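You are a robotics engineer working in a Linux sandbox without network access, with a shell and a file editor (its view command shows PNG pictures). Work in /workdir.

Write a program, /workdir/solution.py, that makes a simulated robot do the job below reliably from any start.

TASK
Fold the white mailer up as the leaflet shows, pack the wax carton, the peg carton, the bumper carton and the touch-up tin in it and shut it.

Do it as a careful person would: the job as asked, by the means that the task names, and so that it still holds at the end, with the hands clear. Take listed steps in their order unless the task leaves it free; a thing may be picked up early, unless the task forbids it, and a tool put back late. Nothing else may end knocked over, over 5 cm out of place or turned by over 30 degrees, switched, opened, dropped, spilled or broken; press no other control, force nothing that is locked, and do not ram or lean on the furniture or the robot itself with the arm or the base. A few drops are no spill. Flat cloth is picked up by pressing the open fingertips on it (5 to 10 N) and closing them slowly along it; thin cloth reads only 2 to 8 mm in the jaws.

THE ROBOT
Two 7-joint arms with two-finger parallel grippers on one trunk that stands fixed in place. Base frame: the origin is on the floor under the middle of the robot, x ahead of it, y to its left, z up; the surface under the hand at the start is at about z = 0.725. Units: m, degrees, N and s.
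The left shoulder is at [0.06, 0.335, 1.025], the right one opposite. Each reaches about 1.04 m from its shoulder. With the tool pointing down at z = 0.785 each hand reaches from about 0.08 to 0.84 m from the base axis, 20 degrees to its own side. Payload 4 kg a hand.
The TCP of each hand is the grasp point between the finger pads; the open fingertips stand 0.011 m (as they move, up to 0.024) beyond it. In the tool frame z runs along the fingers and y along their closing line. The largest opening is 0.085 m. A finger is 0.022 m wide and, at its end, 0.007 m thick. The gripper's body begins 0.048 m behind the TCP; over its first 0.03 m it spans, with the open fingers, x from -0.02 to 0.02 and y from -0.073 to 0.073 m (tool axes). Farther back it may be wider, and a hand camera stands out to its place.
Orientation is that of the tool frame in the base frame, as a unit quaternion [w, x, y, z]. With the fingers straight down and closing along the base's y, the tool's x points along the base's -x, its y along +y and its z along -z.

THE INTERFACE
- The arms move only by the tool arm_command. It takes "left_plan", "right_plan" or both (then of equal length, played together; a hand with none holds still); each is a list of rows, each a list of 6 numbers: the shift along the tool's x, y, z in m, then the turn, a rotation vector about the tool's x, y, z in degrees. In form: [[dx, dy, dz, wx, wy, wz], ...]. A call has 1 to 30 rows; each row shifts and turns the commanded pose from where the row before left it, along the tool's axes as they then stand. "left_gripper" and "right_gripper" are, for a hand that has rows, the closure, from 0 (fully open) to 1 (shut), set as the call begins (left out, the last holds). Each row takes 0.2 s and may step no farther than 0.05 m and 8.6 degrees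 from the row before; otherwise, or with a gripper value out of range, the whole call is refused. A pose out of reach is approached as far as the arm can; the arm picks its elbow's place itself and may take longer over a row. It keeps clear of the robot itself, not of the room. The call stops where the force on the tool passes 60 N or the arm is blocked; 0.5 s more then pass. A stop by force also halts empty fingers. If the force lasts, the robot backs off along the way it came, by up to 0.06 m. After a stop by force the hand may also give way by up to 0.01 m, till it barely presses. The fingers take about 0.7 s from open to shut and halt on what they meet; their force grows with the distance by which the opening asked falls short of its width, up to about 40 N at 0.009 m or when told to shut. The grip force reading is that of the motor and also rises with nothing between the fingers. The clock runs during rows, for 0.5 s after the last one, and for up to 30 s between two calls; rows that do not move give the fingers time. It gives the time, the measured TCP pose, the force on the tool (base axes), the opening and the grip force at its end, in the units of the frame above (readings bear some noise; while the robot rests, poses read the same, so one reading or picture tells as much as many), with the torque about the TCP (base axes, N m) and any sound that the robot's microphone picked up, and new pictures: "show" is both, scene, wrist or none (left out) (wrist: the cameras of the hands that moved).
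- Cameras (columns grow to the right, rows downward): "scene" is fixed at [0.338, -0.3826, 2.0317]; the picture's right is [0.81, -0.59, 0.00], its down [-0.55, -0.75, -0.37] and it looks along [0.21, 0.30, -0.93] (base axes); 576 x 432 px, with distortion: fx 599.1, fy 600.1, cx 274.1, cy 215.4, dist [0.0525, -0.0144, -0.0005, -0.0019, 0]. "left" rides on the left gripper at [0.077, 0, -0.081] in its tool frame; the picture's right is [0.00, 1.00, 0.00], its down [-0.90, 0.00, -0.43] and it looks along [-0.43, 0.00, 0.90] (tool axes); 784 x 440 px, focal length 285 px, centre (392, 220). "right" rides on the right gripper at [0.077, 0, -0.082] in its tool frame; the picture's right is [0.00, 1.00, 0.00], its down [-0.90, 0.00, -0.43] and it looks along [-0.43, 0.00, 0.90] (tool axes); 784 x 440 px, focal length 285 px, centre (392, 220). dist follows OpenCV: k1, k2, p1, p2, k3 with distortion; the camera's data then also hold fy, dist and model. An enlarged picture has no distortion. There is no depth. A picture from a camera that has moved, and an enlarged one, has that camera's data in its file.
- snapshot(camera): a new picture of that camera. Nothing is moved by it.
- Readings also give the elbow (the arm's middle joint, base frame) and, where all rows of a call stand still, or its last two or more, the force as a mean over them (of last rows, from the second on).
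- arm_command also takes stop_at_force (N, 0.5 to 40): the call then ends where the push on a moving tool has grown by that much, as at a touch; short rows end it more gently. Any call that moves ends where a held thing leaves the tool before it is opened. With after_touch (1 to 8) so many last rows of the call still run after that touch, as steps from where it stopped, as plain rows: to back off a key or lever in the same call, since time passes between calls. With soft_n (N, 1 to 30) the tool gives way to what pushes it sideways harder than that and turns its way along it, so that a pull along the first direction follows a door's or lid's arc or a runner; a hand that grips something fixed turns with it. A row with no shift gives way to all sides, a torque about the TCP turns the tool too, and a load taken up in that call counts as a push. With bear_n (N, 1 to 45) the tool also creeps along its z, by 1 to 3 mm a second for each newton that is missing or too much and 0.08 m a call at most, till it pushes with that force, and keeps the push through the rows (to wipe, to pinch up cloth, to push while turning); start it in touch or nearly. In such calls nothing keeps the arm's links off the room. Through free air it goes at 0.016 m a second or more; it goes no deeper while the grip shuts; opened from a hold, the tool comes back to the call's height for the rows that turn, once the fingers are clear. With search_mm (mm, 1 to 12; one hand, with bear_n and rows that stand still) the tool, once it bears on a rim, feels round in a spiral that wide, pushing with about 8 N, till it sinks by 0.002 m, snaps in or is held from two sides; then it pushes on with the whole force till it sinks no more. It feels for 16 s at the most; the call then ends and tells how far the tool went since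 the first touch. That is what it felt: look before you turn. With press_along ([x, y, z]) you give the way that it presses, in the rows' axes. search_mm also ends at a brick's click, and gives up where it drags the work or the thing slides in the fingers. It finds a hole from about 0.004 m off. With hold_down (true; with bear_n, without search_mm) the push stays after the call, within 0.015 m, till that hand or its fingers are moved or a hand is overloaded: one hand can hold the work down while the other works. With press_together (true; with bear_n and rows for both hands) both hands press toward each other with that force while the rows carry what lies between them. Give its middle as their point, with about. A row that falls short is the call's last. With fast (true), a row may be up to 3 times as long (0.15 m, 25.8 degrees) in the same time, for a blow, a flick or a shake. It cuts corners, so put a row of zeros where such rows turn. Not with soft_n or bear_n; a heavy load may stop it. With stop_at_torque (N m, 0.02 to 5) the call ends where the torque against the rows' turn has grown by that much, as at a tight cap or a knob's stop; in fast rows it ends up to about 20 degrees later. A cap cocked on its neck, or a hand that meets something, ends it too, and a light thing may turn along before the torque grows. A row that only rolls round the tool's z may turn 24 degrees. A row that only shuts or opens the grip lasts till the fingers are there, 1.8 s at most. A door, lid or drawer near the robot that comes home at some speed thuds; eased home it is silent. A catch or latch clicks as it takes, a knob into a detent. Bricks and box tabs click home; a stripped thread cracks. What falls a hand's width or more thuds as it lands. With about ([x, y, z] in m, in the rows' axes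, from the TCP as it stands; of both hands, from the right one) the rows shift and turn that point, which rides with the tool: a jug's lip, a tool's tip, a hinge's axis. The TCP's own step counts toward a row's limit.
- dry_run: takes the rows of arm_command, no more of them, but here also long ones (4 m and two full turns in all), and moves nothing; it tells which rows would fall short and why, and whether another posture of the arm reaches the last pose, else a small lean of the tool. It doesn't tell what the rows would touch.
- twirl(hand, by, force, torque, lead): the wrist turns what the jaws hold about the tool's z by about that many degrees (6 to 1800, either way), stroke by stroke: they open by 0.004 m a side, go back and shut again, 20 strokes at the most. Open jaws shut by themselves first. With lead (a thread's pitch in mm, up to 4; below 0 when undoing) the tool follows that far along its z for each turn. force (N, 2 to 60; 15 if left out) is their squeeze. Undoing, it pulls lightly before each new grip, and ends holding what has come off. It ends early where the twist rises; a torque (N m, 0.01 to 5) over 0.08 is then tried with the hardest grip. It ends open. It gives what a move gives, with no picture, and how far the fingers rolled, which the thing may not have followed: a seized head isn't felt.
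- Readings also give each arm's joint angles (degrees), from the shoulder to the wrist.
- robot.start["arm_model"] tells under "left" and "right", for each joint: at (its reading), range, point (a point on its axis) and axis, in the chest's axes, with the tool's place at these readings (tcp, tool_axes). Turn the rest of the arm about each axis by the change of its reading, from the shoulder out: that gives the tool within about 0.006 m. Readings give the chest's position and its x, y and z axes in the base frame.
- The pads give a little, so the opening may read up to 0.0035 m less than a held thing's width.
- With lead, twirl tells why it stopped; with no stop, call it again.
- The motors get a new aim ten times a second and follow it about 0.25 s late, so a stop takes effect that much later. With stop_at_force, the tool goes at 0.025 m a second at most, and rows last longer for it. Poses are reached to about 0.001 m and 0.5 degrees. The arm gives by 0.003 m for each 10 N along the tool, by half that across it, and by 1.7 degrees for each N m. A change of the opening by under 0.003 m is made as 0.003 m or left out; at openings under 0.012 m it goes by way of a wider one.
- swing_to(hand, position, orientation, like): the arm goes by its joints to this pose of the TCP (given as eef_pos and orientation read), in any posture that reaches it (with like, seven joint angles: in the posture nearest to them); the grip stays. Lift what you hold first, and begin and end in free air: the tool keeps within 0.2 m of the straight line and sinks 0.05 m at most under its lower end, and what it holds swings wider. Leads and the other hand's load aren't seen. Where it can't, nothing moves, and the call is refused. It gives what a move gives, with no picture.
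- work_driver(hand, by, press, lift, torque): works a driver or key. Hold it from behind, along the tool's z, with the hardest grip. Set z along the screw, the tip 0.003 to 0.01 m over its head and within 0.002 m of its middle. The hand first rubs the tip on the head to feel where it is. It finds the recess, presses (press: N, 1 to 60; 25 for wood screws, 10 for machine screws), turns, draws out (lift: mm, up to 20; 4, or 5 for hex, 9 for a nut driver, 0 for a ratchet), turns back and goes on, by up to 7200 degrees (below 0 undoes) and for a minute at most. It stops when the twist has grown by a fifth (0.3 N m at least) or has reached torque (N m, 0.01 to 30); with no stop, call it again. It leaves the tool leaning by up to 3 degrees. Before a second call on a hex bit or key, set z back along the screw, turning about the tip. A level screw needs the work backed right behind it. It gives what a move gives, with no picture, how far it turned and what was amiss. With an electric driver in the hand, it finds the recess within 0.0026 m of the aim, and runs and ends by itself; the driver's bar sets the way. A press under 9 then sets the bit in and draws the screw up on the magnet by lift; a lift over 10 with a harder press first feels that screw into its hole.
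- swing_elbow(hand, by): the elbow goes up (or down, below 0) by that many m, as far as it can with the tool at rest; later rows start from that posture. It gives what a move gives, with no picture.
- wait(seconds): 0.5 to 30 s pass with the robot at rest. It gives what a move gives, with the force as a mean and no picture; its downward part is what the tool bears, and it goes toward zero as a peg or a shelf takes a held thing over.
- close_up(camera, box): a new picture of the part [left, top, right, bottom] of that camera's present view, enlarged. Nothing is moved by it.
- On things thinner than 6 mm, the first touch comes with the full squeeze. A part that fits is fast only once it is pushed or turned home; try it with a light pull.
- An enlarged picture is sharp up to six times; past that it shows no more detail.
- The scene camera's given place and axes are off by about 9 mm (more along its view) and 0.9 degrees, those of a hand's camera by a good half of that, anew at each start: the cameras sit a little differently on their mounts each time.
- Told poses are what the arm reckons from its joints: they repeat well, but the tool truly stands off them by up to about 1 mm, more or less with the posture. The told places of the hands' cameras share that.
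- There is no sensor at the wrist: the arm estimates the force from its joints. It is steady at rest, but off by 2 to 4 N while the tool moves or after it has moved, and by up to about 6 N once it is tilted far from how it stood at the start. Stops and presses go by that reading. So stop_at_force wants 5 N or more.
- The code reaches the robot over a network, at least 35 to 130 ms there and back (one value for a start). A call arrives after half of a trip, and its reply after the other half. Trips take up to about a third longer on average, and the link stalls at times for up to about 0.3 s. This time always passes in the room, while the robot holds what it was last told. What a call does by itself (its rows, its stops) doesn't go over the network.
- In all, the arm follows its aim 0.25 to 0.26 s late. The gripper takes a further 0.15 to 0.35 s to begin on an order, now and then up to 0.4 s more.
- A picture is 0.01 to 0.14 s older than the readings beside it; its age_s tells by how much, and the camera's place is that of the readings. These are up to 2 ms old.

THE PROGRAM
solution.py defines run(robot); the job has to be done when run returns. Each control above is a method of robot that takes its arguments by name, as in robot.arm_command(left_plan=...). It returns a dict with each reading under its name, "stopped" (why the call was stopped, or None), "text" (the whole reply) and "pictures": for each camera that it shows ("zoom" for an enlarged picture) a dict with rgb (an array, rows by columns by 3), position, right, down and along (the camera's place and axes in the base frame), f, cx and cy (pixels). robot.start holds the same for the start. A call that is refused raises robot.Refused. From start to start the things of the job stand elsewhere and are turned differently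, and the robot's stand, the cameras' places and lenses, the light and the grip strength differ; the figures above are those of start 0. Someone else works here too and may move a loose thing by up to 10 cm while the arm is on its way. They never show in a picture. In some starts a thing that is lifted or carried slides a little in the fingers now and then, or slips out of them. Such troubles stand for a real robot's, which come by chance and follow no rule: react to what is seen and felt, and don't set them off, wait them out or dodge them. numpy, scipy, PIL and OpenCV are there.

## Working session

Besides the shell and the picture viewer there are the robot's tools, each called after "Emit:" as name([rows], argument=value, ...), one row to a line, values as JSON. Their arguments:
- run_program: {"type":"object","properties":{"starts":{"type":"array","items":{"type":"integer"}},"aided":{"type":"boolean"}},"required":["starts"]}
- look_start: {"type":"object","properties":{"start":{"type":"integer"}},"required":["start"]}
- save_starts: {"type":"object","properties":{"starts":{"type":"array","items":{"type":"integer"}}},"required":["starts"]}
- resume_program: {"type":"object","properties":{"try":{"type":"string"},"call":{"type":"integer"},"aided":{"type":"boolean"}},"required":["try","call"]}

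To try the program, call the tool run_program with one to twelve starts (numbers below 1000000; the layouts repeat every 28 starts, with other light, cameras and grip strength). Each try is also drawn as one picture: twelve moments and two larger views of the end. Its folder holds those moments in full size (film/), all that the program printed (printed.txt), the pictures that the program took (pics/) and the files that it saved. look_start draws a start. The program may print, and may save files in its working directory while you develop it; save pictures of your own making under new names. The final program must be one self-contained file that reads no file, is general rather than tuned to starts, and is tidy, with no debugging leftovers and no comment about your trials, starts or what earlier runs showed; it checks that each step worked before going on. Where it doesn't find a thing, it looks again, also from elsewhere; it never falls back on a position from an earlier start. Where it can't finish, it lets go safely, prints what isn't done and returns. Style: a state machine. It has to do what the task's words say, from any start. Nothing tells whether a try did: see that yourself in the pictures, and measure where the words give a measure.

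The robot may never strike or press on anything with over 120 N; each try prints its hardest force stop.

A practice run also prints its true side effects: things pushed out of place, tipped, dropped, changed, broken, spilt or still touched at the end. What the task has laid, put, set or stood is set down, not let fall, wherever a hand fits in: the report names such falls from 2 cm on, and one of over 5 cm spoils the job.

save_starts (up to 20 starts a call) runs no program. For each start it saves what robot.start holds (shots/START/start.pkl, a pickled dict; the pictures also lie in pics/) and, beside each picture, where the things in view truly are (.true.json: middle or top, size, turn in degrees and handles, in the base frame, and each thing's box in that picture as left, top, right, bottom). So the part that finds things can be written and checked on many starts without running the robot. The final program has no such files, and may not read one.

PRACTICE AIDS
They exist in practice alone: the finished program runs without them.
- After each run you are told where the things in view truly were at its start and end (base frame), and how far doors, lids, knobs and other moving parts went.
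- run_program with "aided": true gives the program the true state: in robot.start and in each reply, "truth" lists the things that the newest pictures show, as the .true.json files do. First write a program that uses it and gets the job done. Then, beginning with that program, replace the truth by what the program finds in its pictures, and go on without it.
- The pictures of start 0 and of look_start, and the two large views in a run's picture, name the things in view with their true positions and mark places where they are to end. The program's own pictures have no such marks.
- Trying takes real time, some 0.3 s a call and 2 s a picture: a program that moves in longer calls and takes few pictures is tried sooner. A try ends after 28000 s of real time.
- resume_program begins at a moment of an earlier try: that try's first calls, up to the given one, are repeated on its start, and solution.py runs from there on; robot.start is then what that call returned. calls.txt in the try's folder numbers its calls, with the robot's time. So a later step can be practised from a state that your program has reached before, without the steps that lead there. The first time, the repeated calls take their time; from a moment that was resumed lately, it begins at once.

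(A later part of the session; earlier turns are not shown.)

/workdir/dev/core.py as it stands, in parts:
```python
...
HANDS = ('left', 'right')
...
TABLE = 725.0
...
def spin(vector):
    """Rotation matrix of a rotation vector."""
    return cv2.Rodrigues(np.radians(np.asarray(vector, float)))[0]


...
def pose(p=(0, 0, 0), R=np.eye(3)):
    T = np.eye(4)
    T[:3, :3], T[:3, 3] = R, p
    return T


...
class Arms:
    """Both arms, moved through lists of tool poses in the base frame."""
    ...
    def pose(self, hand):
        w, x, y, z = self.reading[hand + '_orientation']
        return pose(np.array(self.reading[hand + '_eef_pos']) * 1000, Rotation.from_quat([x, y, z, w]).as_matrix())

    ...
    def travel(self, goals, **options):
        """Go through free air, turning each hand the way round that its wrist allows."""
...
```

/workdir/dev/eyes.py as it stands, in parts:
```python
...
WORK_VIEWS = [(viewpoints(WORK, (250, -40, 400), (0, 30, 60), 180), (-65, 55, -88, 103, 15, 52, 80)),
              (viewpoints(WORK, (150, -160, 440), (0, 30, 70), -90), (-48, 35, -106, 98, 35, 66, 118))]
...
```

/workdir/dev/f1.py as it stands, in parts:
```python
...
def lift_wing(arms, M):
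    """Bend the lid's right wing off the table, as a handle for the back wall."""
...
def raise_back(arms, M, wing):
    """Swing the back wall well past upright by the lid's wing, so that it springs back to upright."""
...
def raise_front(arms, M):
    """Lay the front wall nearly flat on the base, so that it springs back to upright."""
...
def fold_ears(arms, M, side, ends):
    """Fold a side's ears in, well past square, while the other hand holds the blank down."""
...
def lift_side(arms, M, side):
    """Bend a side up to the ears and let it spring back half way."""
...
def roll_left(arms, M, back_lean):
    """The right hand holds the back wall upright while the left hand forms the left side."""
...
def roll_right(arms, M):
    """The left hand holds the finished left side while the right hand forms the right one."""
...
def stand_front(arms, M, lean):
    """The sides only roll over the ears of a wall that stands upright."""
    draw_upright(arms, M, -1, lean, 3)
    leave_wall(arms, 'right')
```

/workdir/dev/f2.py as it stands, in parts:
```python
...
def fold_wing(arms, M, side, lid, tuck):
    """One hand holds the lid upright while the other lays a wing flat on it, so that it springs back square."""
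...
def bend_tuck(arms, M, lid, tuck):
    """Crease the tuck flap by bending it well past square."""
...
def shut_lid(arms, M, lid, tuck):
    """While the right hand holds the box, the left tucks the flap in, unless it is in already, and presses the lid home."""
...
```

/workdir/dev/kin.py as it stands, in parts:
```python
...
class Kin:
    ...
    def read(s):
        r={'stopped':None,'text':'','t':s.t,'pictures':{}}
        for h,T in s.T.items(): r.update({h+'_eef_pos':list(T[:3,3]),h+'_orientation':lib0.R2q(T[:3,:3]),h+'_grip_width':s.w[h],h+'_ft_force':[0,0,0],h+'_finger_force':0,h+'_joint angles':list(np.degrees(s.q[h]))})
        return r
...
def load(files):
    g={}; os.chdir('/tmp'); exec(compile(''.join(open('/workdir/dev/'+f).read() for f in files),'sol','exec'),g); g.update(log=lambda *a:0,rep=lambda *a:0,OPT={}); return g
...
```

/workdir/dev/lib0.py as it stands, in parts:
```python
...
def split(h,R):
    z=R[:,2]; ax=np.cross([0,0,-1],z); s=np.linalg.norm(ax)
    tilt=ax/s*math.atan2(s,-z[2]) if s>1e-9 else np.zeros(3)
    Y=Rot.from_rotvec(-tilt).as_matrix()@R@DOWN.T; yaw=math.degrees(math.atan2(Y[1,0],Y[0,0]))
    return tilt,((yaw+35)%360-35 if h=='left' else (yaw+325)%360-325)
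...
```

```bash
cd /workdir/runs; cut -c1-230 066_start111/log.txt | tail -70; grep probe 066_start103/log.txt; tail -30 066_start111/trace.txt | cut -c1-250
```

```text
== find the mailer and the four things 1
   swing left [-45.7, 27.5, -36.7, 103.3, -36.5, 61.5, 127.9]
   swing right [-46.2, 25.5, -35.7, 106.1, -38.9, 60.5, 129.0]
28 SURVEY 581.3 65.4 -115.9 q0.90/0 | true 582 65 -116 wax(761,398,34) peg(633,475,55) bum(891,-172,80) tou(644,-238,0)
== find the table's edge 1
  37 probe [ 425. -220.  725.] False -11.9 | r:w0.0/17 
  42 probe [ 440. -220.  725.] False -11.7 | r:w0.0/18 
STOP stopped in row 11 (right hand): the force on the tool changed by as much as was 
  47 probe [ 455. -220.  725.] True -0.2 | r:w0.0/17 
== set aside the touch-up tin 1
  56 grip (50, 180, 8, 0) | r:w48.7/21 
  58 up | r:w48.7/21 
  62 down | r:w48.7/21 
66 FIND tou(631,-339,0)
== set aside the bumper carton 1
  74 grip (60, 90, 28, 0) | r:w59.3/10 
  76 up | r:w59.3/10 
  82 down | r:w59.3/10 
86 FIND bum(749,-291,1)
== slide the blank to the work place 1
  92 on | l:w0.0/12 d[-1,-4,-11] F[0,-2,15] r:w0.0/12 d[2,-3,-9] F[-1,2,11] 
  95 there | l:w0.0/12 d[2,-7,-10] F[-3,5,17] r:w0.0/12 d[4,0,-9] F[-4,-6,12] 
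107 LOOK 537.5 10.7 -94.5 q0.95/2 | true 538 10 -94
== slide the blank to the work place 2
  118 on | l:w0.0/12 d[-1,-4,-10] F[0,1,17] r:w0.0/12 d[1,-4,-9] F[1,2,16] 
  119 there | l:w0.0/11 d[3,-7,-10] F[-6,4,14] r:w0.0/12 d[5,-1,-9] F[-4,-5,16] 
131 LOOK 533.0 1.9 -91.6 q0.97/1 | true 534 1 -91
== lift the lid's wing 1
  140 held | l:w0.0/12 d[-4,-9,-26] F[3,0,29] r:w25.7 
  142 table | l:w0.0/12 d[-4,-9,-26] F[3,0,29] r:w25.7 
  143 bite | l:w0.0/12 d[-4,-9,-26] F[3,0,29] r:w25.2 d[-4,0,-1] 
  147 edge | l:w0.0/12 d[-4,-9,-26] F[2,-1,31] r:w25.7 d[-4,0,1] F[6,-2,-1] 
  153 wing | l:w0.0/12 d[-3,-9,-26] F[2,-1,30] r:w25.7 
163 LOOK 533.5 1.3 -91.3 q0.96/1 RLW=43 | true 534 1 -91
== raise the back wall 1
STOP out of reach, approached as far as the arm can: row 25 (row 25: joint 4 at its e
!! TROUBLE out of reach, approached as far as the arm can: row 25 (row 25: joint 4 at its end (1 is at the shoulder); short by 0.013 m and 5.0 degrees)
== get on (out of reach, approached as far as the arm can: row 25 (row 25: joint 4 at its end (1 is at the shoulder); short by 0.013 m and 5.0 degrees)) 1
STOP out of reach, approached as far as the arm can: row 3 (row 3: joint 4 at its end
188 LOOK 533.4 1.4 -91.4 q0.95/2 | true 534 1 -91
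== raise the back wall 2
STOP out of reach, approached as far as the arm can: row 25 (row 25: joint 4 at its e
!! TROUBLE out of reach, approached as far as the arm can: row 25 (row 25: joint 4 at its end (1 is at the shoulder); short by 0.011 m and 4.0 degrees)
== get on (out of reach, approached as far as the arm can: row 25 (row 25: joint 4 at its end (1 is at the shoulder); short by 0.011 m and 4.0 degrees)) 2
STOP out of reach, approached as far as the arm can: row 2 (row 2: joint 4 at its end
221 LOOK 533.4 1.4 -91.3 q0.95/2 | true 534 1 -91
== raise the back wall 3
STOP out of reach, approached as far as the arm can: row 25 (row 25: joint 4 at its e
!! TROUBLE out of reach, approached as far as the arm can: row 25 (row 25: joint 4 at its end (1 is at the shoulder); short by 0.012 m and 5.0 degrees)
== get on (out of reach, approached as far as the arm can: row 25 (row 25: joint 4 at its end (1 is at the shoulder); short by 0.012 m and 5.0 degrees)) 3
STOP out of reach, approached as far as the arm can: row 3 (row 3: joint 4 at its end
254 LOOK 533.3 1.5 -91.3 q0.95/2 | true 534 1 -91
== raise the back wall 4
END 3 troubles, state back_wall
  38 probe [425. 220. 725.] True 0.2 | l:w0.0/28 
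101 169.5 arm_c l[4,50,-56,116,91,50,66] r[-7,90,-56,4,10,99,8] right hand out of reach, approached as far as the arm can: row 25 (row 25: joint 4 at its end (1 is at the shoulder); short by 0.013 m and 5.0 degrees) left joints allow a turn about the
102 170.5 arm_c l[4,50,-56,116,91,50,66] left joints allow a turn about the tool's z of: [110.0, -240.0]
103 172.5 arm_c l[4,50,-56,116,91,50,66] left joints allow a turn about the tool's z of: [110.0, -240.0]
104 175.8 arm_c l[-6,35,-71,110,66,57,87] left joints allow a turn about the tool's z of: [90.0, -360.0]
105 176.8 arm_c r[-7,90,-56,4,10,99,8] right joints allow a turn about the tool's z of: [180.0, -160.0]
106 178.6 arm_c r[-7,90,-56,4,10,99,8] right joints allow a turn about the tool's z of: [180.0, -160.0]
107 179.8 arm_c r[-7,89,-56,1,10,102,9] right hand out of reach, approached as far as the arm can: row 3 (row 3: joint 4 at its end (1 is at the shoulder); short by 0.013 m and 0.0 degrees) right joints allow a turn about the tool's z of: [180.0, -16
108 180.6 arm_c l[-6,35,-71,110,66,57,87] left joints allow a turn about the tool's z of: [90.0, -360.0]
109 184.8 arm_c l[-65,60,-92,102,20,54,74] r[-67,61,-95,106,25,52,68] left joints allow a turn about the tool's z of: [150.0, -310.0] right joints allow a turn about the tool's z of: [310.0, -150.0]
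112 188.4 arm_c l[-44,40,-110,98,42,71,112] r[-44,41,-111,99,44,71,107] left joints allow a turn about the tool's z of: [90.0, -340.0] right joints allow a turn about the tool's z of: [340.0, -90.0]
115 202.2 arm_c l[4,50,-56,115,91,50,65] r[-7,90,-54,4,8,99,7] right hand out of reach, approached as far as the arm can: row 25 (row 25: joint 4 at its end (1 is at the shoulder); short by 0.011 m and 4.0 degrees) left joints allow a turn about the 
116 203.1 arm_c l[4,50,-56,116,91,50,65] left joints allow a turn about the tool's z of: [110.0, -240.0]
117 205.1 arm_c l[4,50,-56,116,91,50,65] left joints allow a turn about the tool's z of: [110.0, -240.0]
118 208.5 arm_c l[-6,35,-72,110,66,58,86] left joints allow a turn about the tool's z of: [90.0, -360.0]
119 209.4 arm_c r[-7,90,-54,4,8,99,7] right joints allow a turn about the tool's z of: [180.0, -160.0]
120 211.2 arm_c r[-7,90,-54,4,8,99,7] right joints allow a turn about the tool's z of: [180.0, -160.0]
121 212.2 arm_c r[-7,90,-54,1,8,101,7] right hand out of reach, approached as far as the arm can: row 2 (row 2: joint 4 at its end (1 is at the shoulder); short by 0.011 m and 0.0 degrees) right joints allow a turn about the tool's z of: [180.0, -170
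122 213.0 arm_c l[-6,36,-72,110,66,58,86] left joints allow a turn about the tool's z of: [90.0, -360.0]
123 217.3 arm_c l[-65,61,-93,102,22,54,73] r[-67,59,-93,106,22,51,71] left joints allow a turn about the tool's z of: [150.0, -310.0] right joints allow a turn about the tool's z of: [310.0, -150.0]
126 220.8 arm_c l[-44,41,-111,98,44,71,111] r[-45,39,-110,99,42,70,109] left joints allow a turn about the tool's z of: [90.0, -340.0] right joints allow a turn about the tool's z of: [340.0, -90.0]
129 234.4 arm_c l[3,51,-58,115,92,52,66] r[-6,90,-53,3,7,100,8] right hand out of reach, approached as far as the arm can: row 25 (row 25: joint 4 at its end (1 is at the shoulder); short by 0.012 m and 5.0 degrees) left joints allow a turn about the
130 235.4 arm_c l[2,51,-58,115,92,52,66] left joints allow a turn about the tool's z of: [110.0, -240.0]
131 237.7 arm_c l[2,51,-58,115,92,52,66] left joints allow a turn about the tool's z of: [110.0, -240.0]
132 241.1 arm_c l[-7,36,-74,110,67,59,86] left joints allow a turn about the tool's z of: [90.0, -360.0]
133 242.1 arm_c r[-7,90,-53,4,7,99,8] right joints allow a turn about the tool's z of: [180.0, -160.0]
134 243.8 arm_c r[-7,90,-53,4,7,99,8] right joints allow a turn about the tool's z of: [180.0, -160.0]
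135 245.0 arm_c r[-7,90,-53,1,7,102,8] right hand out of reach, approached as far as the arm can: row 3 (row 3: joint 4 at its end (1 is at the shoulder); short by 0.013 m and 0.0 degrees) right joints allow a turn about the tool's z of: [180.0, -160
136 245.8 arm_c l[-7,36,-73,110,67,59,86] left joints allow a turn about the tool's z of: [90.0, -360.0]
137 250.1 arm_c l[-65,61,-94,102,23,54,72] r[-67,58,-92,106,20,51,72] left joints allow a turn about the tool's z of: [150.0, -310.0] right joints allow a turn about the tool's z of: [310.0, -150.0]
140 253.6 arm_c l[-43,42,-111,98,44,72,110] r[-45,39,-110,99,41,70,110] left joints allow a turn about the tool's z of: [90.0, -340.0] right joints allow a turn about the tool's z of: [340.0, -90.0]
```

View /workdir/runs/066_start111/film.png

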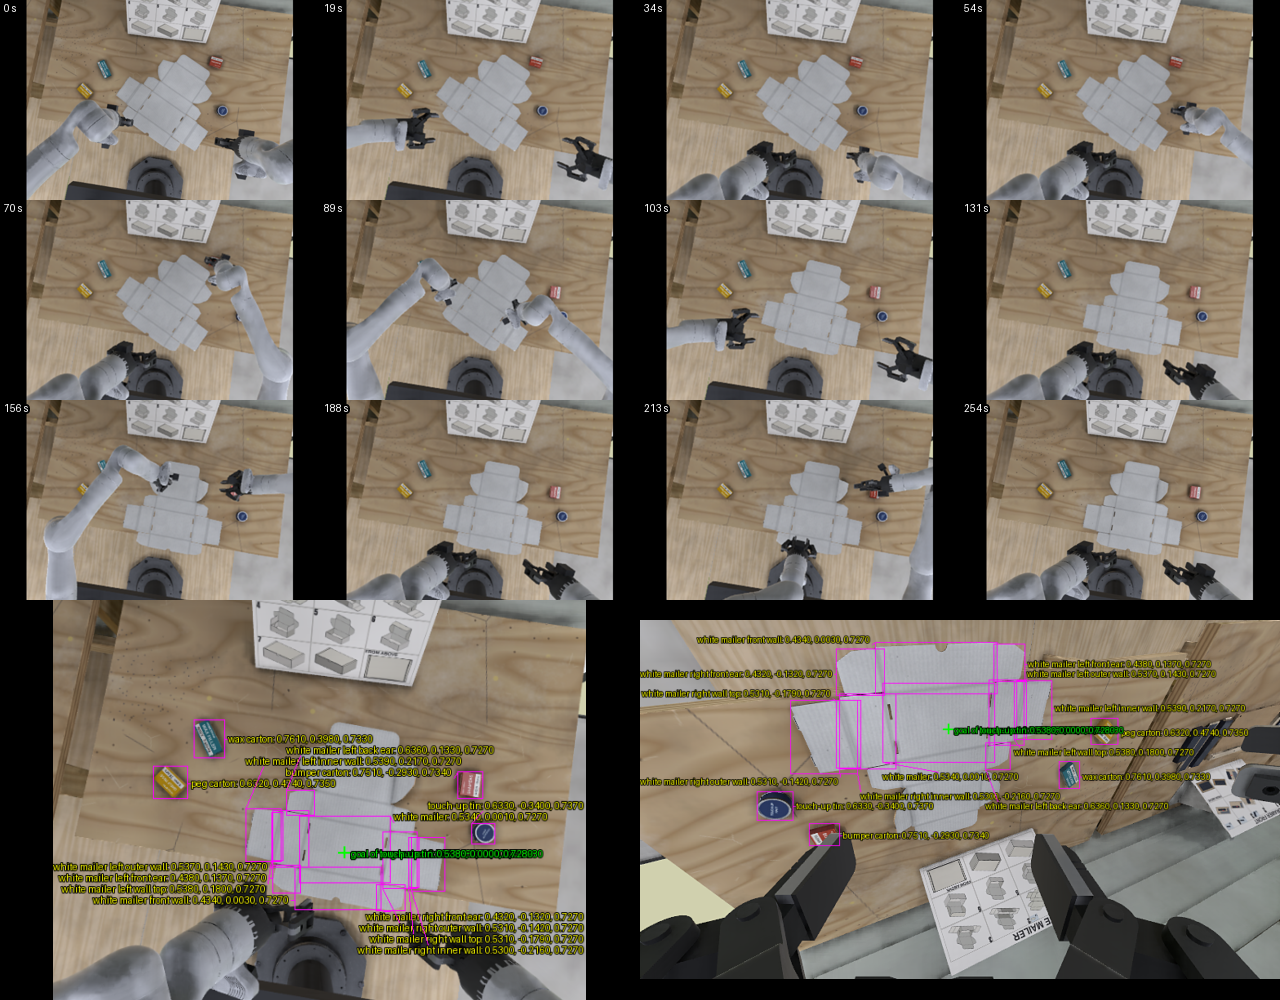

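```bash
cd /workdir/dev; cat kin.py kplan.py lrun.py; sed -n 1,179p lsim.py | cut -c1-200 | head -90
```

```text
"""Perfect-tracking stand-in: wrist reach, joint 6/7 per step."""
import sys,pickle,numpy as np,math,os
from scipy.spatial.transform import Rotation as Rot
import lib0
class Kin:
    class Refused(Exception): pass
    def __init__(s):
        st=pickle.load(open('/workdir/shots/0/start.pkl','rb')); s.T={h:lib0.pose(st[h+'_eef_pos'],lib0.q2R(st[h+'_orientation'])) for h in lib0.HANDS}
        s.arm=lib0.arms(st); s.q={h:s.arm[h].at.copy() for h in s.T}; s.w={h:.085 for h in s.T}; s.t=0; s.rec=[]; s.start=s.read(); s.ik=True
    def read(s):
        r={'stopped':None,'text':'','t':s.t,'pictures':{}}
        for h,T in s.T.items(): r.update({h+'_eef_pos':list(T[:3,3]),h+'_orientation':lib0.R2q(T[:3,:3]),h+'_grip_width':s.w[h],h+'_ft_force':[0,0,0],h+'_finger_force':0,h+'_joint angles':list(np.degrees(s.q[h]))})
        return r
    def post(s,h):
        # elbow swung out by 20 deg from the top of its circle
        g=1 if h=='left' else -1; S=np.array([.06,g*.335,1.025]); T=s.T[h]; W=T[:3,3]-.31*T[:3,2]; d=np.linalg.norm(W-S); u=(W-S)/d; dd=min(d,.7349)
        a=(.4208**2-.3144**2+dd*dd)/(2*dd); r=math.sqrt(max(.4208**2-a*a,0)); up=lib0.unit(np.array([0,0,1.])-u*u[2]); out=np.cross(up,u)*g
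        E=S+a*u+r*(math.cos(.35)*up+math.sin(.35)*out); f=lib0.unit(W-E); z=T[:3,2]
        q6=math.degrees(math.acos(f@z)); n=lib0.unit(f-z*(f@z)); q7=-g*math.degrees(math.atan2(np.cross(n,T[:3,0])@-z,n@T[:3,0]))
        return d*1000,q6,q7,E,W
    def arm_command(s,**a):
        P={h:a[h+'_plan'] for h in s.T if h+'_plan' in a}
        for h in s.T:
            if h+'_gripper' in a: s.w[h]=.0852*(1-a[h+'_gripper'])+(.004 if .03<.0852*(1-a[h+'_gripper'])<.058 else 0)
        for i in range(len(next(iter(P.values())))):
            for h,p in P.items():
                assert np.linalg.norm(p[i][:3])<=.05001 and np.linalg.norm(p[i][3:])<=8.601,p[i]
                s.T[h]=s.T[h]@lib0.pose(p[i][:3],Rot.from_rotvec(np.radians(p[i][3:])).as_matrix())
            s.t+=.2; s.rec.append({h:(*s.post(h),s.T[h].copy(),s.w[h]) for h in s.T})
        s.t+=.6
        return s.read()
    def swing_to(s,hand,position,orientation,like=None):
        s.T[hand]=lib0.pose(position,lib0.q2R(orientation)); s.t+=2; return s.read()
def capsules(r):
    d,_,_,E,W,T,w=r; p=lambda *v:T[:3,3]+T[:3,:3]@np.array(v)/1e3; w=w*500
    return [(E,W,.045),(W,p(0,0,-130),.044),(p(0,w+15,-45),p(0,-w-15,-45),.02),(p(0,0,-130),p(0,0,-70),.038),(p(0,w+3,20),p(0,w+12,-45),.011),(p(0,-w-3,20),p(0,-w-12,-45),.011),(p(30,0,-100),p(85,0,-100),.018),(p(62,25,-165),p(62,-25,-165),.03)]
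def gap(a,b):
    t=np.linspace(0,1,9)[:,None]; A=np.vstack([np.c_[p+(q-p)*t,np.full(9,r)] for p,q,r in capsules(a)]); B=np.vstack([np.c_[p+(q-p)*t,np.full(9,r)] for p,q,r in capsules(b)])
    return 1000*(np.linalg.norm(A[:,None,:3]-B[None,:,:3],axis=2)-A[:,None,3]-B[None,:,3]).min()
def summary(K,name):
    R,K.rec=K.rec,[]
    if not R: return
    o=f'{name:22s} {len(R)*.2:4.0f}s'
    for h in lib0.HANDS:
        A=np.array([r[h][:3] for r in R]); o+=f' | {h[0]} d{A[:,0].min():4.0f}-{A[:,0].max():4.0f} q6<{A[:,1].max():4.0f} |q7|<{np.abs(A[:,2]).max():4.0f}'
    print(o,f"gap {min(gap(r['left'],r['right']) for r in R[::2]):.0f}")
def load(files):
    g={}; os.chdir('/tmp'); exec(compile(''.join(open('/workdir/dev/'+f).read() for f in files),'sol','exec'),g); g.update(log=lambda *a:0,rep=lambda *a:0,OPT={}); return g
if __name__=='__main__':
    g=load(['core.py','model.py','f1.py','f2.py','p1.py','aided.py']); globals().update({k:v for k,v in g.items() if not k.startswith('__')})
    x,y,yaw=map(float,sys.argv[1:4]); M=pose((x,y,TABLE),spin((0,0,yaw))); K=Kin(); A=Arms(K)
    def look(): A.travel({HAND_OF[side]: M @ viewpoint((side * 135, -150, 400), (0, 20, 40), -90) for side in (-1, 1)})
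    for n,f in (('lift_wing',lambda:lift_wing(A,M)),('raise_back',lambda:raise_back(A,M,45)),('raise_front',lambda:raise_front(A,M)),('ears r',lambda:fold_ears(A,M,1,[1,-1])),('ears l',lambda:fold_ears(A,M,-1,[1,-1])),
        ('lift r',lambda:lift_side(A,M,1)),('lift l',lambda:lift_side(A,M,-1)),('upright',lambda:(draw_upright(A,M,-1,10,3),leave_wall(A,'right'))),('roll_left',lambda:roll_left(A,M,25)),('roll_right',lambda:roll_right(A,M)),
        ('wing l',lambda:fold_wing(A,M,-1,-20,182)),('wing r',lambda:fold_wing(A,M,1,-10,182)),('tuck',lambda:bend_tuck(A,M,-10)),('lid',lambda:shut_lid(A,M,-10))):
        look(); f(); look(); summary(K,n)
    print(K.t)
import kin,pickle,json,glob,numpy as np,collections
g=kin.load(['core.py','model.py','f1.py','f2.py','p1.py','aided.py','job.py']); globals().update({k:v for k,v in g.items() if not k.startswith('__')})
class E:
    def __init__(s,arms): s.arms=arms; s.folds=collections.defaultdict(float)
    def look(s): s.arms.travel({HAND_OF[side]: WORK @ viewpoint((side * 150, -160, 440), (0, 30, 70), -90) for side in (-1, 1)})
    def find(s,*a): pass
g['Eyes']=E
def sl(arms,M): J.eyes.frame=slide_blank(arms,M)
g['slide_blank']=sl
for i in range(28):
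    T={t['name']:t for f in glob.glob(f'/workdir/shots/{i}/pics/*.true.json') for t in (lambda j:j if isinstance(j,list) else j['things'])(json.load(open(f)))}
    K=kin.Kin(); J=Job(K); F=lambda n:pose((*np.array(T[n]['centre'][:2])*1000,TABLE),spin((0,0,T[n]['yaw'])))
    J.eyes.frame=F('white mailer'); J.check_held=lambda *a:0
    for it in J.items: it.frame=F(it.name)
    st=J.clear_way; J.eyes.look()
    try:
        while st!=J.back_wall: st=st()
    except Exception as e: print(repr(e))
    kin.summary(K,f"{i} p{sum(v for k,v in J.tries.items() if 'park' in k)} s{J.tries['slide the blank']}")
import sys,time,pickle,numpy as np,warnings
warnings.filterwarnings('ignore')
import lsim
def setup(files,**o):
    g={}; exec(compile(''.join(open(f).read() for f in files),'sol','exec'),g); S=lsim.Sim(**o); short=g['short']
    if o.get('load'): S.load(pickle.load(open(f"/tmp/{o['load']}.pk",'rb')))
    def peek(arms,M,tag='',**k):
        r=S.read(); m=r['truth'][0]
        if o.get('quiet') and not tag.startswith('!'): return r
        H=[]
        for k,v in S.hits.items():
            a,_,b=k.partition('>'); a=a.replace('left:','l:').replace('right:','r:') if ':' in a else short(a); b=b if ':' in b or b in('table','base','lid') else short(b)
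            if not(a.endswith(':pad') and b in('base','table')): H.append(f'{a}>{b}={v:.0f}' if not k.startswith('CLICK') else k)
        print(tag,'|',*(np.array(m['centre'])*1e3-[0,0,726.5]).round().astype(int),m['yaw'],m['tilt'] or '',' '.join(f"{short(t['name'])}={t['now']:.0f}"+(f'({lo:.0f})' if lo<min(t['now'],was)-4 else '') for t,lo,was in zip(r['truth'][1:],S.lo,g.setdefault('WAS',S.lo*0)) if abs(t['now']-was)>1.5 or lo<was-4 or tag=='M' and abs(t['now'])>2),'|',*H); S.hits.clear(); S.lo=np.array([t['now'] for t in r['truth'][1:]]); g['WAS']=S.lo.copy()
        if o.get('draw'): S.draw(label=tag[:30],**o['draw'])
        return r
    g['peek']=peek; g['log']=print; g['SIM']=S; g['keep']=lambda n: pickle.dump(S.save(),open(f'/tmp/{n}.pk','wb')); g['OPT']=o
    return g,S
if __name__=='__main__':
    o=eval('dict('+sys.argv[1]+')'); g,S=setup(sys.argv[2:],**o); t=time.time()
    try: g['run'](S)
    finally:
        print('sim',round(S.d.time),'real',round(time.time()-t)); pickle.dump(S.trace,open('/tmp/trace.pk','wb'))
        if S.frames: S.sheet(o.get('cols',4))
"""Local stand-in: hinged card + two floating 2F-85 hands, same API as the robot (no pictures)."""
import mujoco, numpy as np, math, pickle, cv2, collections
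from scipy.spatial.transform import Rotation as Rot
TABLE=.725
def rect(x0,x1,y0,y1): return [(x0,y0),(x1,y0),(x1,y1),(x0,y1)]
P={'front wall':('base',(0,-66.6),(-1,0,0),rect(-106.5,106.5,-135,-66.6),213),
   'back wall':('base',(0,66.4),(1,0,0),rect(-106.5,106.5,66.4,134.3),213),
   'lid':('back wall',(0,134.3),(1,0,0),rect(-98.3,98.3,134.3,264),197),
   'tuck flap':('lid',(0,264),(1,0,0),[(-93,264),(93,264),(93,304.5),(86.5,320),(71,326.5),(-71,326.5),(-86.5,320),(-93,304.5)],186)}
for n,s in (('left',-1),('right',1)):
    m=lambda L:[(s*x,y) for x,y in L]
    P[n+' front ear']=('front wall',(s*105,0),(0,-s,0),m([(105,-70),(168.5,-70),(168.5,-117),(143,-131),(105,-133)]),63)
    P[n+' back ear']=('back wall',(s*105,0),(0,-s,0),m([(105,70),(168.5,70),(168.5,117),(143,131),(105,133)]),63)
    P[n+' lid wing']=('lid',(s*97,0),(0,-s,0),m([(97,137),(120,142),(135,155),(156.6,193),(156.6,239),(97,258)]),121)
    P[n+' outer wall']=('base',(s*108.3,0),(0,-s,0),m(rect(108.3,176.3,-68.3,68.3)),136)
    P[n+' wall top']=(n+' outer wall',(s*176.3,0),(0,-s,0),m(rect(176.3,183,-64.3,64.3)),130)
    P[n+' inner wall']=(n+' wall top',(s*183,0),(0,-s,0),m([(183,-64.3),(249.3,-61),(249.3,61),(183,64.3)]),130)
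def mesh(name,poly,z0=0,z1=3):
    return f'<mesh name="{name}" vertex="'+' '.join(f'{x/1e3} {y/1e3} {z/1e3}' for x,y in poly for z in (z0,z1))+'"/>'
def area(p): p=np.array(p,float); return abs(np.cross(p,np.roll(p,-1,0)).sum())/2e6
def link(w):
    dy=(w-.0852)/2*1e3; y=37+dy; return dy,math.sqrt(57.5**2-y*y)-44
def xml(o):
    A=mesh('base',rect(-99.3,99.3,-66.5,66.5))+''.join(mesh(f'rim{g}',rect(g*104.5,g*108.3,-66.5,66.5))+''.join(mesh(f'tab{g}{y}',rect(g*249,g*251.8,y-12,y+12)) for y in(-35,35)) for g in(-1,1))+''.jo
    def body(n):
        par,h,ax,poly,L=P[n]; k=o['k']*L/213*(.7 if 'wing' in n else 1)
        return f'<body name="{n}"><joint name="{n}" pos="{h[0]/1e3} {h[1]/1e3} .0015" axis="{ax[0]} {ax[1]} {ax[2]}" stiffness="{k}" damping="{k*.006}" armature="2e-5" frictionloss="{k*.002}" range="{
    H=Q=U=''
    for h in ('left','right'):
        H+=f'<body name="{h}" gravcomp="1"><inertial pos="0 0 0" mass="1.5" diaginertia=".01 .01 .01"/>'
        for a,k in zip(np.eye(3),(o['kl'],o['kl'],1300)): H+=f'<joint type="slide" axis="{a[0]} {a[1]} {a[2]}" stiffness="{k}" damping="{k*.05}"/>'
        H+='<joint type="ball" stiffness="34" damping="1.5"/>'
        H+=f'<geom name="{h}:wrist" class="hand" type="cylinder" size=".044 .10" pos="0 0 -.24"/><geom name="{h}:base" class="hand" type="cylinder" size=".0375 .02" pos="0 0 -.12"/><geom name="{h}:pal
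        H+=f'<geom name="{h}:box" class="hand" size=".012 .017 .03" pos="-.045 0 -.112"/><geom name="{h}:cam" class="hand" size=".033 .016 .016" pos=".068 0 -.1"/><geom name="{h}:vision" class="hand" 
        for f,q in (('+','1 0 0 0'),('-','0 0 0 1')):
            lim='solimplimit=".95 .99 .001" solreflimit=".005 1" axis="1 0 0"'; J='<inertial pos="0 0 0" mass=".02" diaginertia="4e-6 4e-6 4e-6"/>'
            H+=f'''<body pos="0 0 -.1388" quat="{q}"><body pos="0 .0306 .0549" gravcomp="1">{J}<joint name="{h}{f}d" range="0 46" armature=".005" damping=".1" {lim}/><geom name="{h}:driver{f}" class="
<body name="{h}{f}c" pos="0 .0315 -.00376" gravcomp="1">{J}<joint range="-90 0" armature=".001" {lim}/><geom name="{h}:coupler{f}" class="hand" size=".012 .006" fromto="0 0 -.005 0 .0061 .052"/></body
<body pos="0 .0132 .0609" gravcomp="1">{J}<joint range="-17 46" armature=".001" stiffness=".05" springref="150" damping=".00125" axis="1 0 0"/><geom name="{h}:spring{f}" class="hand" size=".0195 .005"
<body name="{h}{f}f" pos="0 .055 .0375" gravcomp="1">{J}<joint range="-50 50" armature=".001" pos="0 -.018 .0065" {lim}/><geom name="{h}:knuckle{f}" class="hand" size=".013 .014 .0075" pos="0 -.0082 .
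<geom name="{h}:pad{f}" class="hand" contype="{10 if f=='+' else 2}" conaffinity="{5 if f=='+' else 13}" friction="{o["mup"]}" priority="1" size=".011 .0034 .01875" pos="0 -.0222 .03227"/><geom name="
            Q+=f'<connect anchor="0 0 0" body1="{h}{f}f" body2="{h}{f}c" solimp=".95 .99 .001" solref=".005 1"/>'
        Q+=f'<joint joint1="{h}+d" joint2="{h}-d" solimp=".95 .99 .001" solref=".005 1"/>'
        U+=f'<position joint="{h}+d" kp="50" kv="3" forcerange="-4.5 4.5"/>'
        H+='</body>'
    I=''
    for n,(g,m) in o.get('items',{}).items(): I+=f'<body name="{n}"><freejoint name="{n}"/><geom name="{n}" class="card" {g} mass="{m}"/></body>'
    return f'''<mujoco><option timestep=".002" integrator="implicitfast" cone="elliptic" impratio="10"></option>
<default><geom solref=".004 1" solimp=".95 .99 .001"/><default class="card"><geom type="mesh" friction="{min(o['muc'],o['mut'])}" contype="1" conaffinity="7"/></default><default class="hand"><geom typ
<asset>{A}</asset><worldbody><geom name="table" type="plane" size="2 2 .1" pos="0 0 {TABLE}" friction="{o['mut']}" contype="4" conaffinity="3"/>
<body name="base"><freejoint name="base"/><geom name="base" class="card" mesh="base" mass="{o.get("mb",.015)}"/><geom name="base l" class="card" mesh="rim-1" mass=".0005"/><geom name="base r" class="c
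def wq(R): q=np.zeros(4); mujoco.mju_mat2Quat(q,np.ascontiguousarray(R).ravel()); return q
class Sim:
    class Refused(Exception): pass
    def __init__(s,centre=(.53,0),yaw=-90,seed=0,**o):
        s.o=o=dict(dict(k=1.0,kl=1450,mup=.8,muc=.4,mut=.38,rmin=-100,set=.563),**o)
        s.m=m=mujoco.MjModel.from_xml_string(xml(o)); s.d=d=mujoco.MjData(m)
        for i in range(m.ngeom):
            for k,v in (('spring',.005),('driver',.007),('coupler',.006)):
                if k in m.geom(i).name: m.geom_size[i,1]=v
        st=pickle.load(open('/workdir/shots/23/start.pkl','rb'))
        a=m.joint('base').qposadr[0]; d.qpos[a:a+7]=[*centre,TABLE,*wq(Rot.from_euler('z',yaw,degrees=True).as_matrix())]
        s.adr=np.array([m.joint(n).qposadr[0] for n in P]); s.rest=np.zeros(len(P)); s.jid=[m.joint(n).id for n in P]; s.k0=m.jnt_stiffness[s.jid].copy(); s.latch={}
        s.set=np.array([o['set'] for n in P]); s.lo=np.zeros(len(P)); s.pk=np.ones(len(P)); s.seen={}; s.n=0; s.H={}; s.cmd={}; s.w={}; s.wt={}; s.bear={}; s.hits=collections.OrderedDict(); s.frames=[
        for h in ('left','right'):
            j=m.body(h).jntadr[0]; s.H[h]=m.jnt_qposadr[j]
            T=np.eye(4); T[:3,3]=st[h+'_eef_pos']; q=st[h+'_orientation']; T[:3,:3]=Rot.from_quat([*q[1:],q[0]]).as_matrix(); s.cmd[h]=T
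            s.w[h]=s.wt[h]=.0852; s.aim(h,T); d.qpos[s.H[h]:s.H[h]+7]=m.qpos_spring[s.H[h]:s.H[h]+7]; s.fingers(h)
        s.names=[m.geom(i).name for i in range(m.ngeom)]
        mujoco.mj_forward(m,d); s.start=dict(st,**s.read()); s.start['pictures']=st['pictures']; s.on_row=None
    def aim(s,h,T): a=s.H[h]; s.m.qpos_spring[a:a+3]=T[:3,3]; s.m.qpos_spring[a+3:a+7]=wq(T[:3,:3])
    def width(s,h): return np.linalg.norm(s.d.geom(h+':pad+').xpos-s.d.geom(h+':pad-').xpos)-.0068
    def fingers(s,h): s.d.ctrl[int(h=='right')]=math.atan2(37,44)-math.asin((s.w[h]*500-5.6)/57.5) if s.w[h]>.001 else .9
    def force(s,h):
        a=s.H[h]; return (s.d.qpos[a:a+3]-s.m.qpos_spring[a:a+3])*[s.o['kl'],s.o['kl'],1300]
    def tick(s):
        m,d=s.m,s.d
        for h in s.H:
            s.w[h]+=max(-.0012,min(.0012,s.wt[h]-s.w[h])); s.fingers(h)
        q=d.qpos[s.adr]; g=np.degrees(q); s.lo=np.minimum(s.lo,g); s.pk=pk=np.maximum(s.pk,np.abs(g))
        s.rest=np.clip(s.rest,np.where(g>10,.563*(g-10),g-10),np.where(g<-10,.563*(g+10),np.maximum(g+12,0)))
        M=13*np.tanh(.8*pk/13)*(1-.0025*np.maximum(0,pk-30))
        m.qpos_spring[s.adr]=np.radians(s.rest); m.jnt_stiffness[s.jid]=s.k0*M/np.minimum(pk,.437*pk+5.63)
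        for n,g,i in (('left',-1,9),('right',1,15)):
            if q[i]<1.2: continue
            B=d.body(n+' inner wall'); p=B.xpos+B.xmat.reshape(3,3)@[g*.2518,0,.0015]; Z=d.body('base'); p=Z.xmat.reshape(3,3).T@(p-Z.xpos)
            if n not in s.latch and abs(g*p[0]-.1016)<.002 and p[2]<.0019:
                s.latch[n]=1; s.hits['CLICK '+n]=0
            if n in s.latch:
                for k in (' outer wall',' wall top',' inner wall'): J=m.joint(n+k); m.qpos_spring[J.qposadr[0]]=math.pi/2; J.stiffness[0]=2
```

```bash
cd /workdir/runs; python3 - <<'E'
import re
L=open('066_start103/trace.txt').read().split('\n')
log=[l for l in open('066_start103/log.txt')]
import numpy as np
for l in L:
    for h,j in re.findall(r' ([lr])\[([-0-9,]+)\]',l):
        q=np.array(list(map(int,j.split(','))))
        if len(q)==7 and q[3]<45: print(l[:18],h,q)
E
grep -A1 "^==" 066_start103/log.txt | grep -v "^--" | cut -c1-60 | paste - - | cut -c1-70 | head -40
```

```text
80 129.3 arm_c l[- r [  1  65 -44  40  40  84  61]
83 134.3 arm_c r[1 r [  1  75 -44  42  43  76  67]
84 135.3 arm_c r[2 r [  2  77 -44  35  42  81  70]
85 136.7 arm_c r[4 r [  4  78 -44  34  42  82  69]
97 163.3 arm_c l[1 r [-12  86 -44  20  -2  91   5]
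100 167.7 arm_c r[ r [-11  86 -44  28  -2  82   5]
101 169.9 arm_c r[ r [-11  86 -44  28  -2  82   5]
314 599.0 arm_c l[ l [-11  75 -70  42  72  84 122]
408 765.5 arm_c r[ r [   4   52  -35   35    7   96 -120]
422 794.3 arm_c r[ r [   3   48  -35   43    6   92 -121]
434 826.1 arm_c l[ l [   8   48  -24   40   -1   93 -113]
448 855.2 arm_c l[ l [   8   51  -25   34    0   98 -114]
460 887.2 arm_c l[ l [   8   48  -25   39    0   93 -113]
483 938.1 arm_c l[ l [  20   52  -47   38   36   98 -134]
487 946.0 arm_c l[ l [  16   66  -50   43   27  102 -137]
== find the mailer and the four things 1	   swing left [-45.7, 27.9, -
== find the table's edge 1	STOP stopped in row 11 (left hand): the for
== set aside the touch-up tin 1	43 FIND tou(557,-316,0)
== get on (the touch-up tin has been moved) 1	MISS left [2.4 0.8]
== set aside the touch-up tin 2	  73 grip (50, 180, 8, 0) | r:w49.2/17
== slide the blank to the work place 1	  88 on | l:w0.0/25 d[0,-4,-10]
== slide the blank to the work place 2	MISS left [2.5 0.6]
== lift the lid's wing 1	  133 held | l:w0.0/25 d[-1,-10,-25] F[0,2,28
== raise the back wall 1	MISS left [2.8 0.8]
== raise the front wall 1	  218 held | l:w31.9 r:w0.0/28 d[3,-8,-19] F
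== fold the right ears in 1	  271 held | l:w0.0/25 d[-1,-5,-15] F[-1,1
== fold the left ears in 1	  315 held | l:w0.0/23 r:w0.0/25 d[1,-7,-15
== lift the right side 1	  359 held | l:w0.0/25 d[-5,-7,-21] F[-2,0,33
== lift the left side 1	  393 held | l:w31.9 r:w0.0/25 d[4,-7,-21] F[0
== stand the front wall upright 1	  425 ear | r:w2.9/30 
== roll the left side in 1	  449 ear | r:w2.9/29 
== roll the right side in 1	  530 wall | l:w9.6/35 d[-1,-2,-13] F[-6,-
== pack the wax carton 1	MISS left [2.2 0.5]
== pack the peg carton 1	  650 grip (45, 180, 8, 0) | l:w44.4/16 
== pack the bumper carton 1	  693 grip (50, 0, 8, 0) | r:w49.2/16 
== pack the touch-up tin 1	  728 grip (50, 180, 8, 0) | r:w49.2/17 
== fold the left lid wing 1	MISS left [2.6 0.6]
== fold the right lid wing 1	  818 wall | r:w9.6/35 d[0,0,-6] F[2,-2,1
== fold the tuck flap 1	  879 wall | r:w9.6/35 d[0,0,-7] F[1,-2,10] 
== shut the lid 1	  930 held | r:w0.0/25 d[1,-4,-11] F[-1,2,22] 
```

```bash
cd /workdir/dev; cat > ev12.py <<'E'
import kin,sys,numpy as np
g=kin.load(['core.py','model.py','f1.py','f2.py','p1.py','see.py','eyes.py']); globals().update({k:v for k,v in g.items() if not k.startswith('__')})
steps=(('lift_wing',lambda:lift_wing(A,M)),('raise_back',lambda:raise_back(A,M,43)),('raise_front',lambda:raise_front(A,M)),('ears r',lambda:fold_ears(A,M,1,[1,-1])),('ears l',lambda:fold_ears(A,M,-1,[1,-1])),
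        ('lift r',lambda:lift_side(A,M,1)),('lift l',lambda:lift_side(A,M,-1)),('upright',lambda:stand_front(A,M,10)),('roll_left',lambda:roll_left(A,M,20)),('roll_right',lambda:roll_right(A,M)),
        ('wing l',lambda:fold_wing(A,M,-1,-20,0)),('wing r',lambda:fold_wing(A,M,1,-13,0)),('tuck',lambda:bend_tuck(A,M,-13,0)),('lid',lambda:shut_lid(A,M,-13,59)))
out={n:'' for n,_ in steps}
for x,y,yaw in eval(sys.argv[1]):
    M=pose((x,y,TABLE),spin((0,0,yaw))); K=kin.Kin(); A=Arms(K)
    for n,f in steps:
        A.travel(WORK_VIEWS[1][0]); K.rec=[]; f(); R=K.rec
        out[n]+=' |'+''.join(' %4.0f/%3.0f'%(max(r[h][0] for r in R),max(r[h][1] for r in R)) for h in HANDS)
for n,o in out.items(): print(f'{n:12s}',o)
E
python3 ev12.py "[(503,0,-91),(518,0,-91),(533,0,-91),(533,0,-96),(533,-25,-91),(533,25,-91)]"; cat edge.py; grep -h LOOK ../runs/066_start103/log.txt | cut -c1-40 | paste - - - 
```

```text
lift_wing     |  664/ 67  703/ 81 |  678/ 70  718/ 84 |  693/ 74  732/ 91 |  714/ 82  713/ 83 |  697/ 74  727/ 88 |  689/ 74  739/ 95
raise_back    |  475/ 55  720/ 90 |  475/ 55  735/101 |  476/ 55  750/101 |  476/ 55  716/ 87 |  476/ 55  753/102 |  476/ 55  748/ 99
raise_front   |  479/ 57  475/ 56 |  479/ 57  484/ 56 |  479/ 57  498/ 56 |  479/ 57  483/ 55 |  495/ 57  491/ 56 |  479/ 57  505/ 56
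ears r        |  476/ 56  595/ 60 |  485/ 56  610/ 62 |  500/ 56  625/ 64 |  529/ 56  587/ 56 |  499/ 56  630/ 66 |  501/ 56  620/ 62
ears l        |  610/ 63  471/ 55 |  625/ 65  473/ 55 |  639/ 67  488/ 55 |  675/ 76  471/ 55 |  635/ 65  490/ 55 |  645/ 69  487/ 55
lift r        |  529/ 56  494/ 61 |  541/ 56  509/ 62 |  554/ 56  524/ 63 |  561/ 57  501/ 57 |  566/ 56  520/ 65 |  543/ 56  528/ 60
lift l        |  493/ 63  526/ 56 |  507/ 64  539/ 56 |  521/ 65  551/ 56 |  562/ 72  545/ 55 |  514/ 63  541/ 56 |  530/ 68  563/ 56
upright       |  483/ 58  567/ 71 |  483/ 58  580/ 72 |  483/ 58  594/ 74 |  483/ 58  584/ 72 |  483/ 58  584/ 73 |  483/ 58  604/ 75
roll_left     |  523/ 63  609/ 76 |  536/ 65  623/ 78 |  549/ 66  636/ 80 |  564/ 73  625/ 77 |  562/ 63  628/ 79 |  538/ 68  646/ 81
roll_right    |  483/ 58  521/ 61 |  483/ 58  534/ 62 |  483/ 58  547/ 63 |  483/ 58  541/ 57 |  483/ 58  536/ 66 |  483/ 58  559/ 60
wing l        |  562/ 64  700/ 96 |  577/ 65  713/100 |  592/ 67  726/106 |  627/ 74  709/ 98 |  588/ 65  721/104 |  597/ 69  732/109
wing r        |  694/ 95  548/ 61 |  707/ 99  563/ 63 |  720/103  577/ 64 |  735/116  541/ 58 |  726/106  582/ 67 |  714/102  573/ 62
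tuck          |  679/ 90  451/ 50 |  692/ 93  452/ 50 |  705/ 96  454/ 50 |  720/103  454/ 51 |  711/ 97  453/ 51 |  699/ 95  455/ 50
lid           |  687/ 97  476/ 56 |  698/100  476/ 56 |  709/103  476/ 56 |  712/105  476/ 56 |  721/106  476/ 56 |  698/100  481/ 56
"""rectified strips of the table's front edge from the scene camera"""
import sys,json,cv2,numpy as np
def rect(png,xs,ys,z=.725):
    c=json.load(open(png[:-3]+'json')); im=cv2.imread(png)
    X,Y=np.meshgrid(xs,ys,indexing='ij'); P=np.stack([X,Y,0*X+z],-1)-c['position']
    q=P@np.array([c['right'],c['down'],c['along']]).T; u=q[...,:2]/q[...,2:]
    r2=(u**2).sum(-1,keepdims=True); d=c.get('dist',[0,0]); u=u*(1+d[0]*r2+d[1]*r2**2)
    px=(u*[c['f'],c.get('fy',c['f'])]+[c['cx'],c['cy']]).astype(np.float32)
    return cv2.remap(im,px[...,0],px[...,1],cv2.INTER_LINEAR)
if __name__=='__main__':
    tiles=[]
    for p in sys.argv[1:]:
        im=rect(p,np.arange(.56,.28,-.002),np.arange(.4,-.4,-.002))
        for x in (.5,.45,.4,.35): im[int((.56-x)/.002),::5]=(0,0,255)
        cv2.putText(im,p.split('/')[1].split('start')[-1],(2,14),0,.55,(0,255,255),2); tiles.append(im[:140,:400])
    while len(tiles)%4: tiles.append(0*tiles[0])
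    cv2.imwrite('/tmp/m.png',np.vstack([np.hstack(tiles[i:i+4]) for i in range(0,len(tiles),4)]))
63 LOOK 570.9 -2.8 -97.7 q0.97/1 | true 	101 LOOK 513.4 -0.6 -92.5 q0.97/2 | true	125 LOOK 505.3 -0.3 -91.3 q0.97/1 | true
156 LOOK 505.7 -0.4 -91.2 q0.97/1 RLW=43	207 LOOK 505.1 -0.4 -91.2 q0.93/1 BW=82 	263 LOOK 507.2 0.2 -93.3 q0.90/1 FW=86 L
307 LOOK 507.0 0.1 -93.3 q0.87/1 FW=82 R	350 LOOK 506.6 0.2 -93.4 q0.88/1 BW=75 L	384 LOOK 506.5 0.8 -93.4 q0.85/1 ROW=39 
418 LOOK 506.1 0.3 -93.3 q0.85/1 LOW=40 	440 LOOK 505.3 0.4 -92.8 q0.89/1 FW=87 |	518 LOOK 504.1 -0.8 -92.7 q0.87/1 BW=91 
593 LOOK 506.3 -1.5 -92.7 q0.84/1 RFE=90	636 LOOK 506.4 1.1 -92.8 q0.81/1 LFE=83 	682 LOOK 506.3 -0.4 -92.7 q0.84/1 LBE=84
718 LOOK 506.3 -0.3 -92.7 q0.82/1 | true	749 LOOK 506.4 -0.2 -92.8 q0.85/1 | true	804 LOOK 511.2 -0.7 -92.5 q0.85/2 L=-14 
865 LOOK 517.3 -0.3 -92.6 q0.80/2 FW=91 	917 LOOK 517.9 -1.8 -92.7 q0.74/1 TF=59 	975 LOOK 517.8 -2.0 -92.5 q0.88/1 L=90 T
```

```bash
cd /workdir/runs; sed -n '/raise the back wall 1/,/raise the front/p' 066_start103/log.txt | cut -c1-170; sed -n '/fold the left lid wing 1/,$p' 066_start103/log.txt | cut -c1-170; cd ..; python3 dev/edge.py runs/066_start111/pics/000_scene.png runs/066_start103/pics/000_scene.png shots/27/pics/*scene.png shots/1027/pics/*scene.png 2>&1 | tail -1; ls runs/066_start111/pics | head -5; ls shots
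```

```text
== raise the back wall 1
MISS left [2.8 0.8]
  166 held | l:w0.0/25 d[-3,-8,-21] F[0,2,38] r:w49.9 
  170 shut | l:w0.0/24 d[-3,-8,-21] F[0,2,37] r:w3.2/30 
  174 80 | l:w0.0/25 d[-4,-7,-21] F[0,1,38] r:w3.2/30 
  175 100 | l:w0.0/25 d[-4,-7,-21] F[0,1,38] r:w3.6/30 d[-1,-3,-9] F[2,6,11] 
  177 120 | l:w0.0/25 d[-4,-7,-21] F[0,1,38] r:w3.2/30 d[0,1,-10] F[3,0,18] 
  178 140 | l:w0.0/24 d[-4,-7,-21] F[0,1,37] r:w2.9/30 d[0,3,-10] F[4,-4,16] 
  180 163 | l:w0.0/25 d[-4,-7,-21] F[0,1,37] r:w3.2/29 d[0,3,-13] F[3,-5,21] 
  185 100 | l:w0.0/25 d[-2,-5,-14] F[1,2,24] r:w2.9/29 F[1,-1,-7] 
  188 straight | l:w0.0/26 d[-2,-5,-14] F[1,2,24] r:w3.2/30 F[3,0,-8] 
MISS left [2.2 0.7]
207 LOOK 505.1 -0.4 -91.2 q0.93/1 BW=82 L=-17 TF=3 LBE=-38 RBE=-38 RLW=7 | true 505 0 -91
== raise the front wall 1
== fold the left lid wing 1
MISS left [2.6 0.6]
  757 wall | l:w9.6/35 d[0,-2,-6] F[-1,-3,10] 
  770 pinched | l:w9.6/35 d[-1,-2,-5] F[-1,-2,9] r:w3.2/30 
  772 upright | l:w9.6/34 d[-1,-2,-5] F[-1,-2,9] r:w2.9/30 d[-1,-1,-7] F[2,0,7] 
  776 left | l:w42.4 r:w2.9/30 d[-1,-2,-7] F[2,0,8] 
  784 90 | l:w0.0/28 r:w3.2/30 d[0,-1,-7] F[2,1,8] 
  786 peak | l:w0.0/28 r:w3.2/29 d[-1,-3,-7] F[1,3,7] 
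804 LOOK 511.2 -0.7 -92.5 q0.85/2 L=-14 LLW=92 | true 511 -1 -93 tou@(-3,-28,93)
== fold the right lid wing 1
  818 wall | r:w9.6/35 d[0,0,-6] F[2,-2,13] 
  830 pinched | l:w2.9/29 r:w9.6/35 d[1,0,-5] F[1,-3,10] 
  832 upright | l:w2.9/30 d[1,-2,-8] F[0,0,11] r:w9.6/35 d[1,0,-5] F[1,-2,11] 
  837 left | l:w2.9/30 d[1,-2,-8] F[0,0,11] r:w42.4 
  845 90 | l:w2.9/30 d[1,-2,-8] F[-2,-1,11] r:w0.0/28 
  848 peak | l:w3.2/29 d[1,-4,-8] F[-1,4,10] r:w0.0/28 
865 LOOK 517.3 -0.3 -92.6 q0.80/2 FW=91 RLW=91 | true 517 0 -93 wax@(-58,4,82) TRUE wax[-65, 2, 11]271/0 peg@(63,4,-91) bum@(-2,31,-88)
== fold the tuck flap 1
  879 wall | r:w9.6/35 d[0,0,-7] F[1,-2,10] 
  891 pinched | l:w3.2/30 r:w9.6/35 d[-1,0,-6] F[0,-2,8] 
  897 tuck | l:w2.9/30 r:w9.6/34 d[0,-1,-5] F[-1,1,7] 
  906 left | l:w44.9 r:w42.4 
917 LOOK 517.9 -1.8 -92.7 q0.74/1 TF=59 | true 518 -1 -93
== shut the lid 1
  930 held | r:w0.0/25 d[1,-4,-11] F[-1,2,22] 
  940 behind | l:w84.8 r:w0.0/25 d[0,-4,-11] F[-1,2,21] 
  943 45 | l:w85.2 r:w0.0/25 d[0,-4,-11] F[-1,2,21] 
  946 over | l:w52.4 r:w0.0/25 d[0,-4,-11] F[-1,2,20] 
  947 46 59 52 | l:w52.4 r:w0.0/25 d[0,-4,-11] F[-1,2,20] 
  948 48 78 47 | l:w45.6 r:w0.0/25 d[0,-4,-11] F[-1,2,20] 
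  950 50 97 41 | l:w41.3 r:w0.0/25 d[0,-4,-11] F[-1,2,20] 
  951 54 116 33 | l:w33.6 r:w0.0/25 d[0,-4,-11] F[-1,2,20] 
  953 63 116 33 | l:w33.6 r:w0.0/25 d[0,-4,-11] F[-1,2,20] 
  954 71 110 36 | l:w35.5/4 r:w0.0/25 d[0,-4,-11] F[0,2,20] 
  956 upright | l:w60.4 d[0,-3,0] r:w0.0/25 d[0,-4,-11] F[-1,2,21] 
  958 down | l:w60.0 r:w0.0/25 d[0,-4,-11] F[-1,2,21] 
  960 pressed | l:w61.9/4 d[-1,-7,-7] F[-3,6,9] r:w0.0/24 d[0,-4,-11] F[-1,2,21] 
975 LOOK 517.8 -2.0 -92.5 q0.88/1 L=90 TF=90 LBE=81 | true 518 -1 -93
END 1 troubles, state None
000_left.json
000_left.png
000_right.json
000_right.png
000_scene.json
0
1
10
1008
1009
1010
1011
1012
1013
1014
1015
1016
1017
1018
1019
1020
1021
1022
1023
1024
1025
1026
1027
11
12
13
14
15
16
17
18
19
2
20
21
22
23
24
25
26
27
3
4
5
6
7
8
9
```

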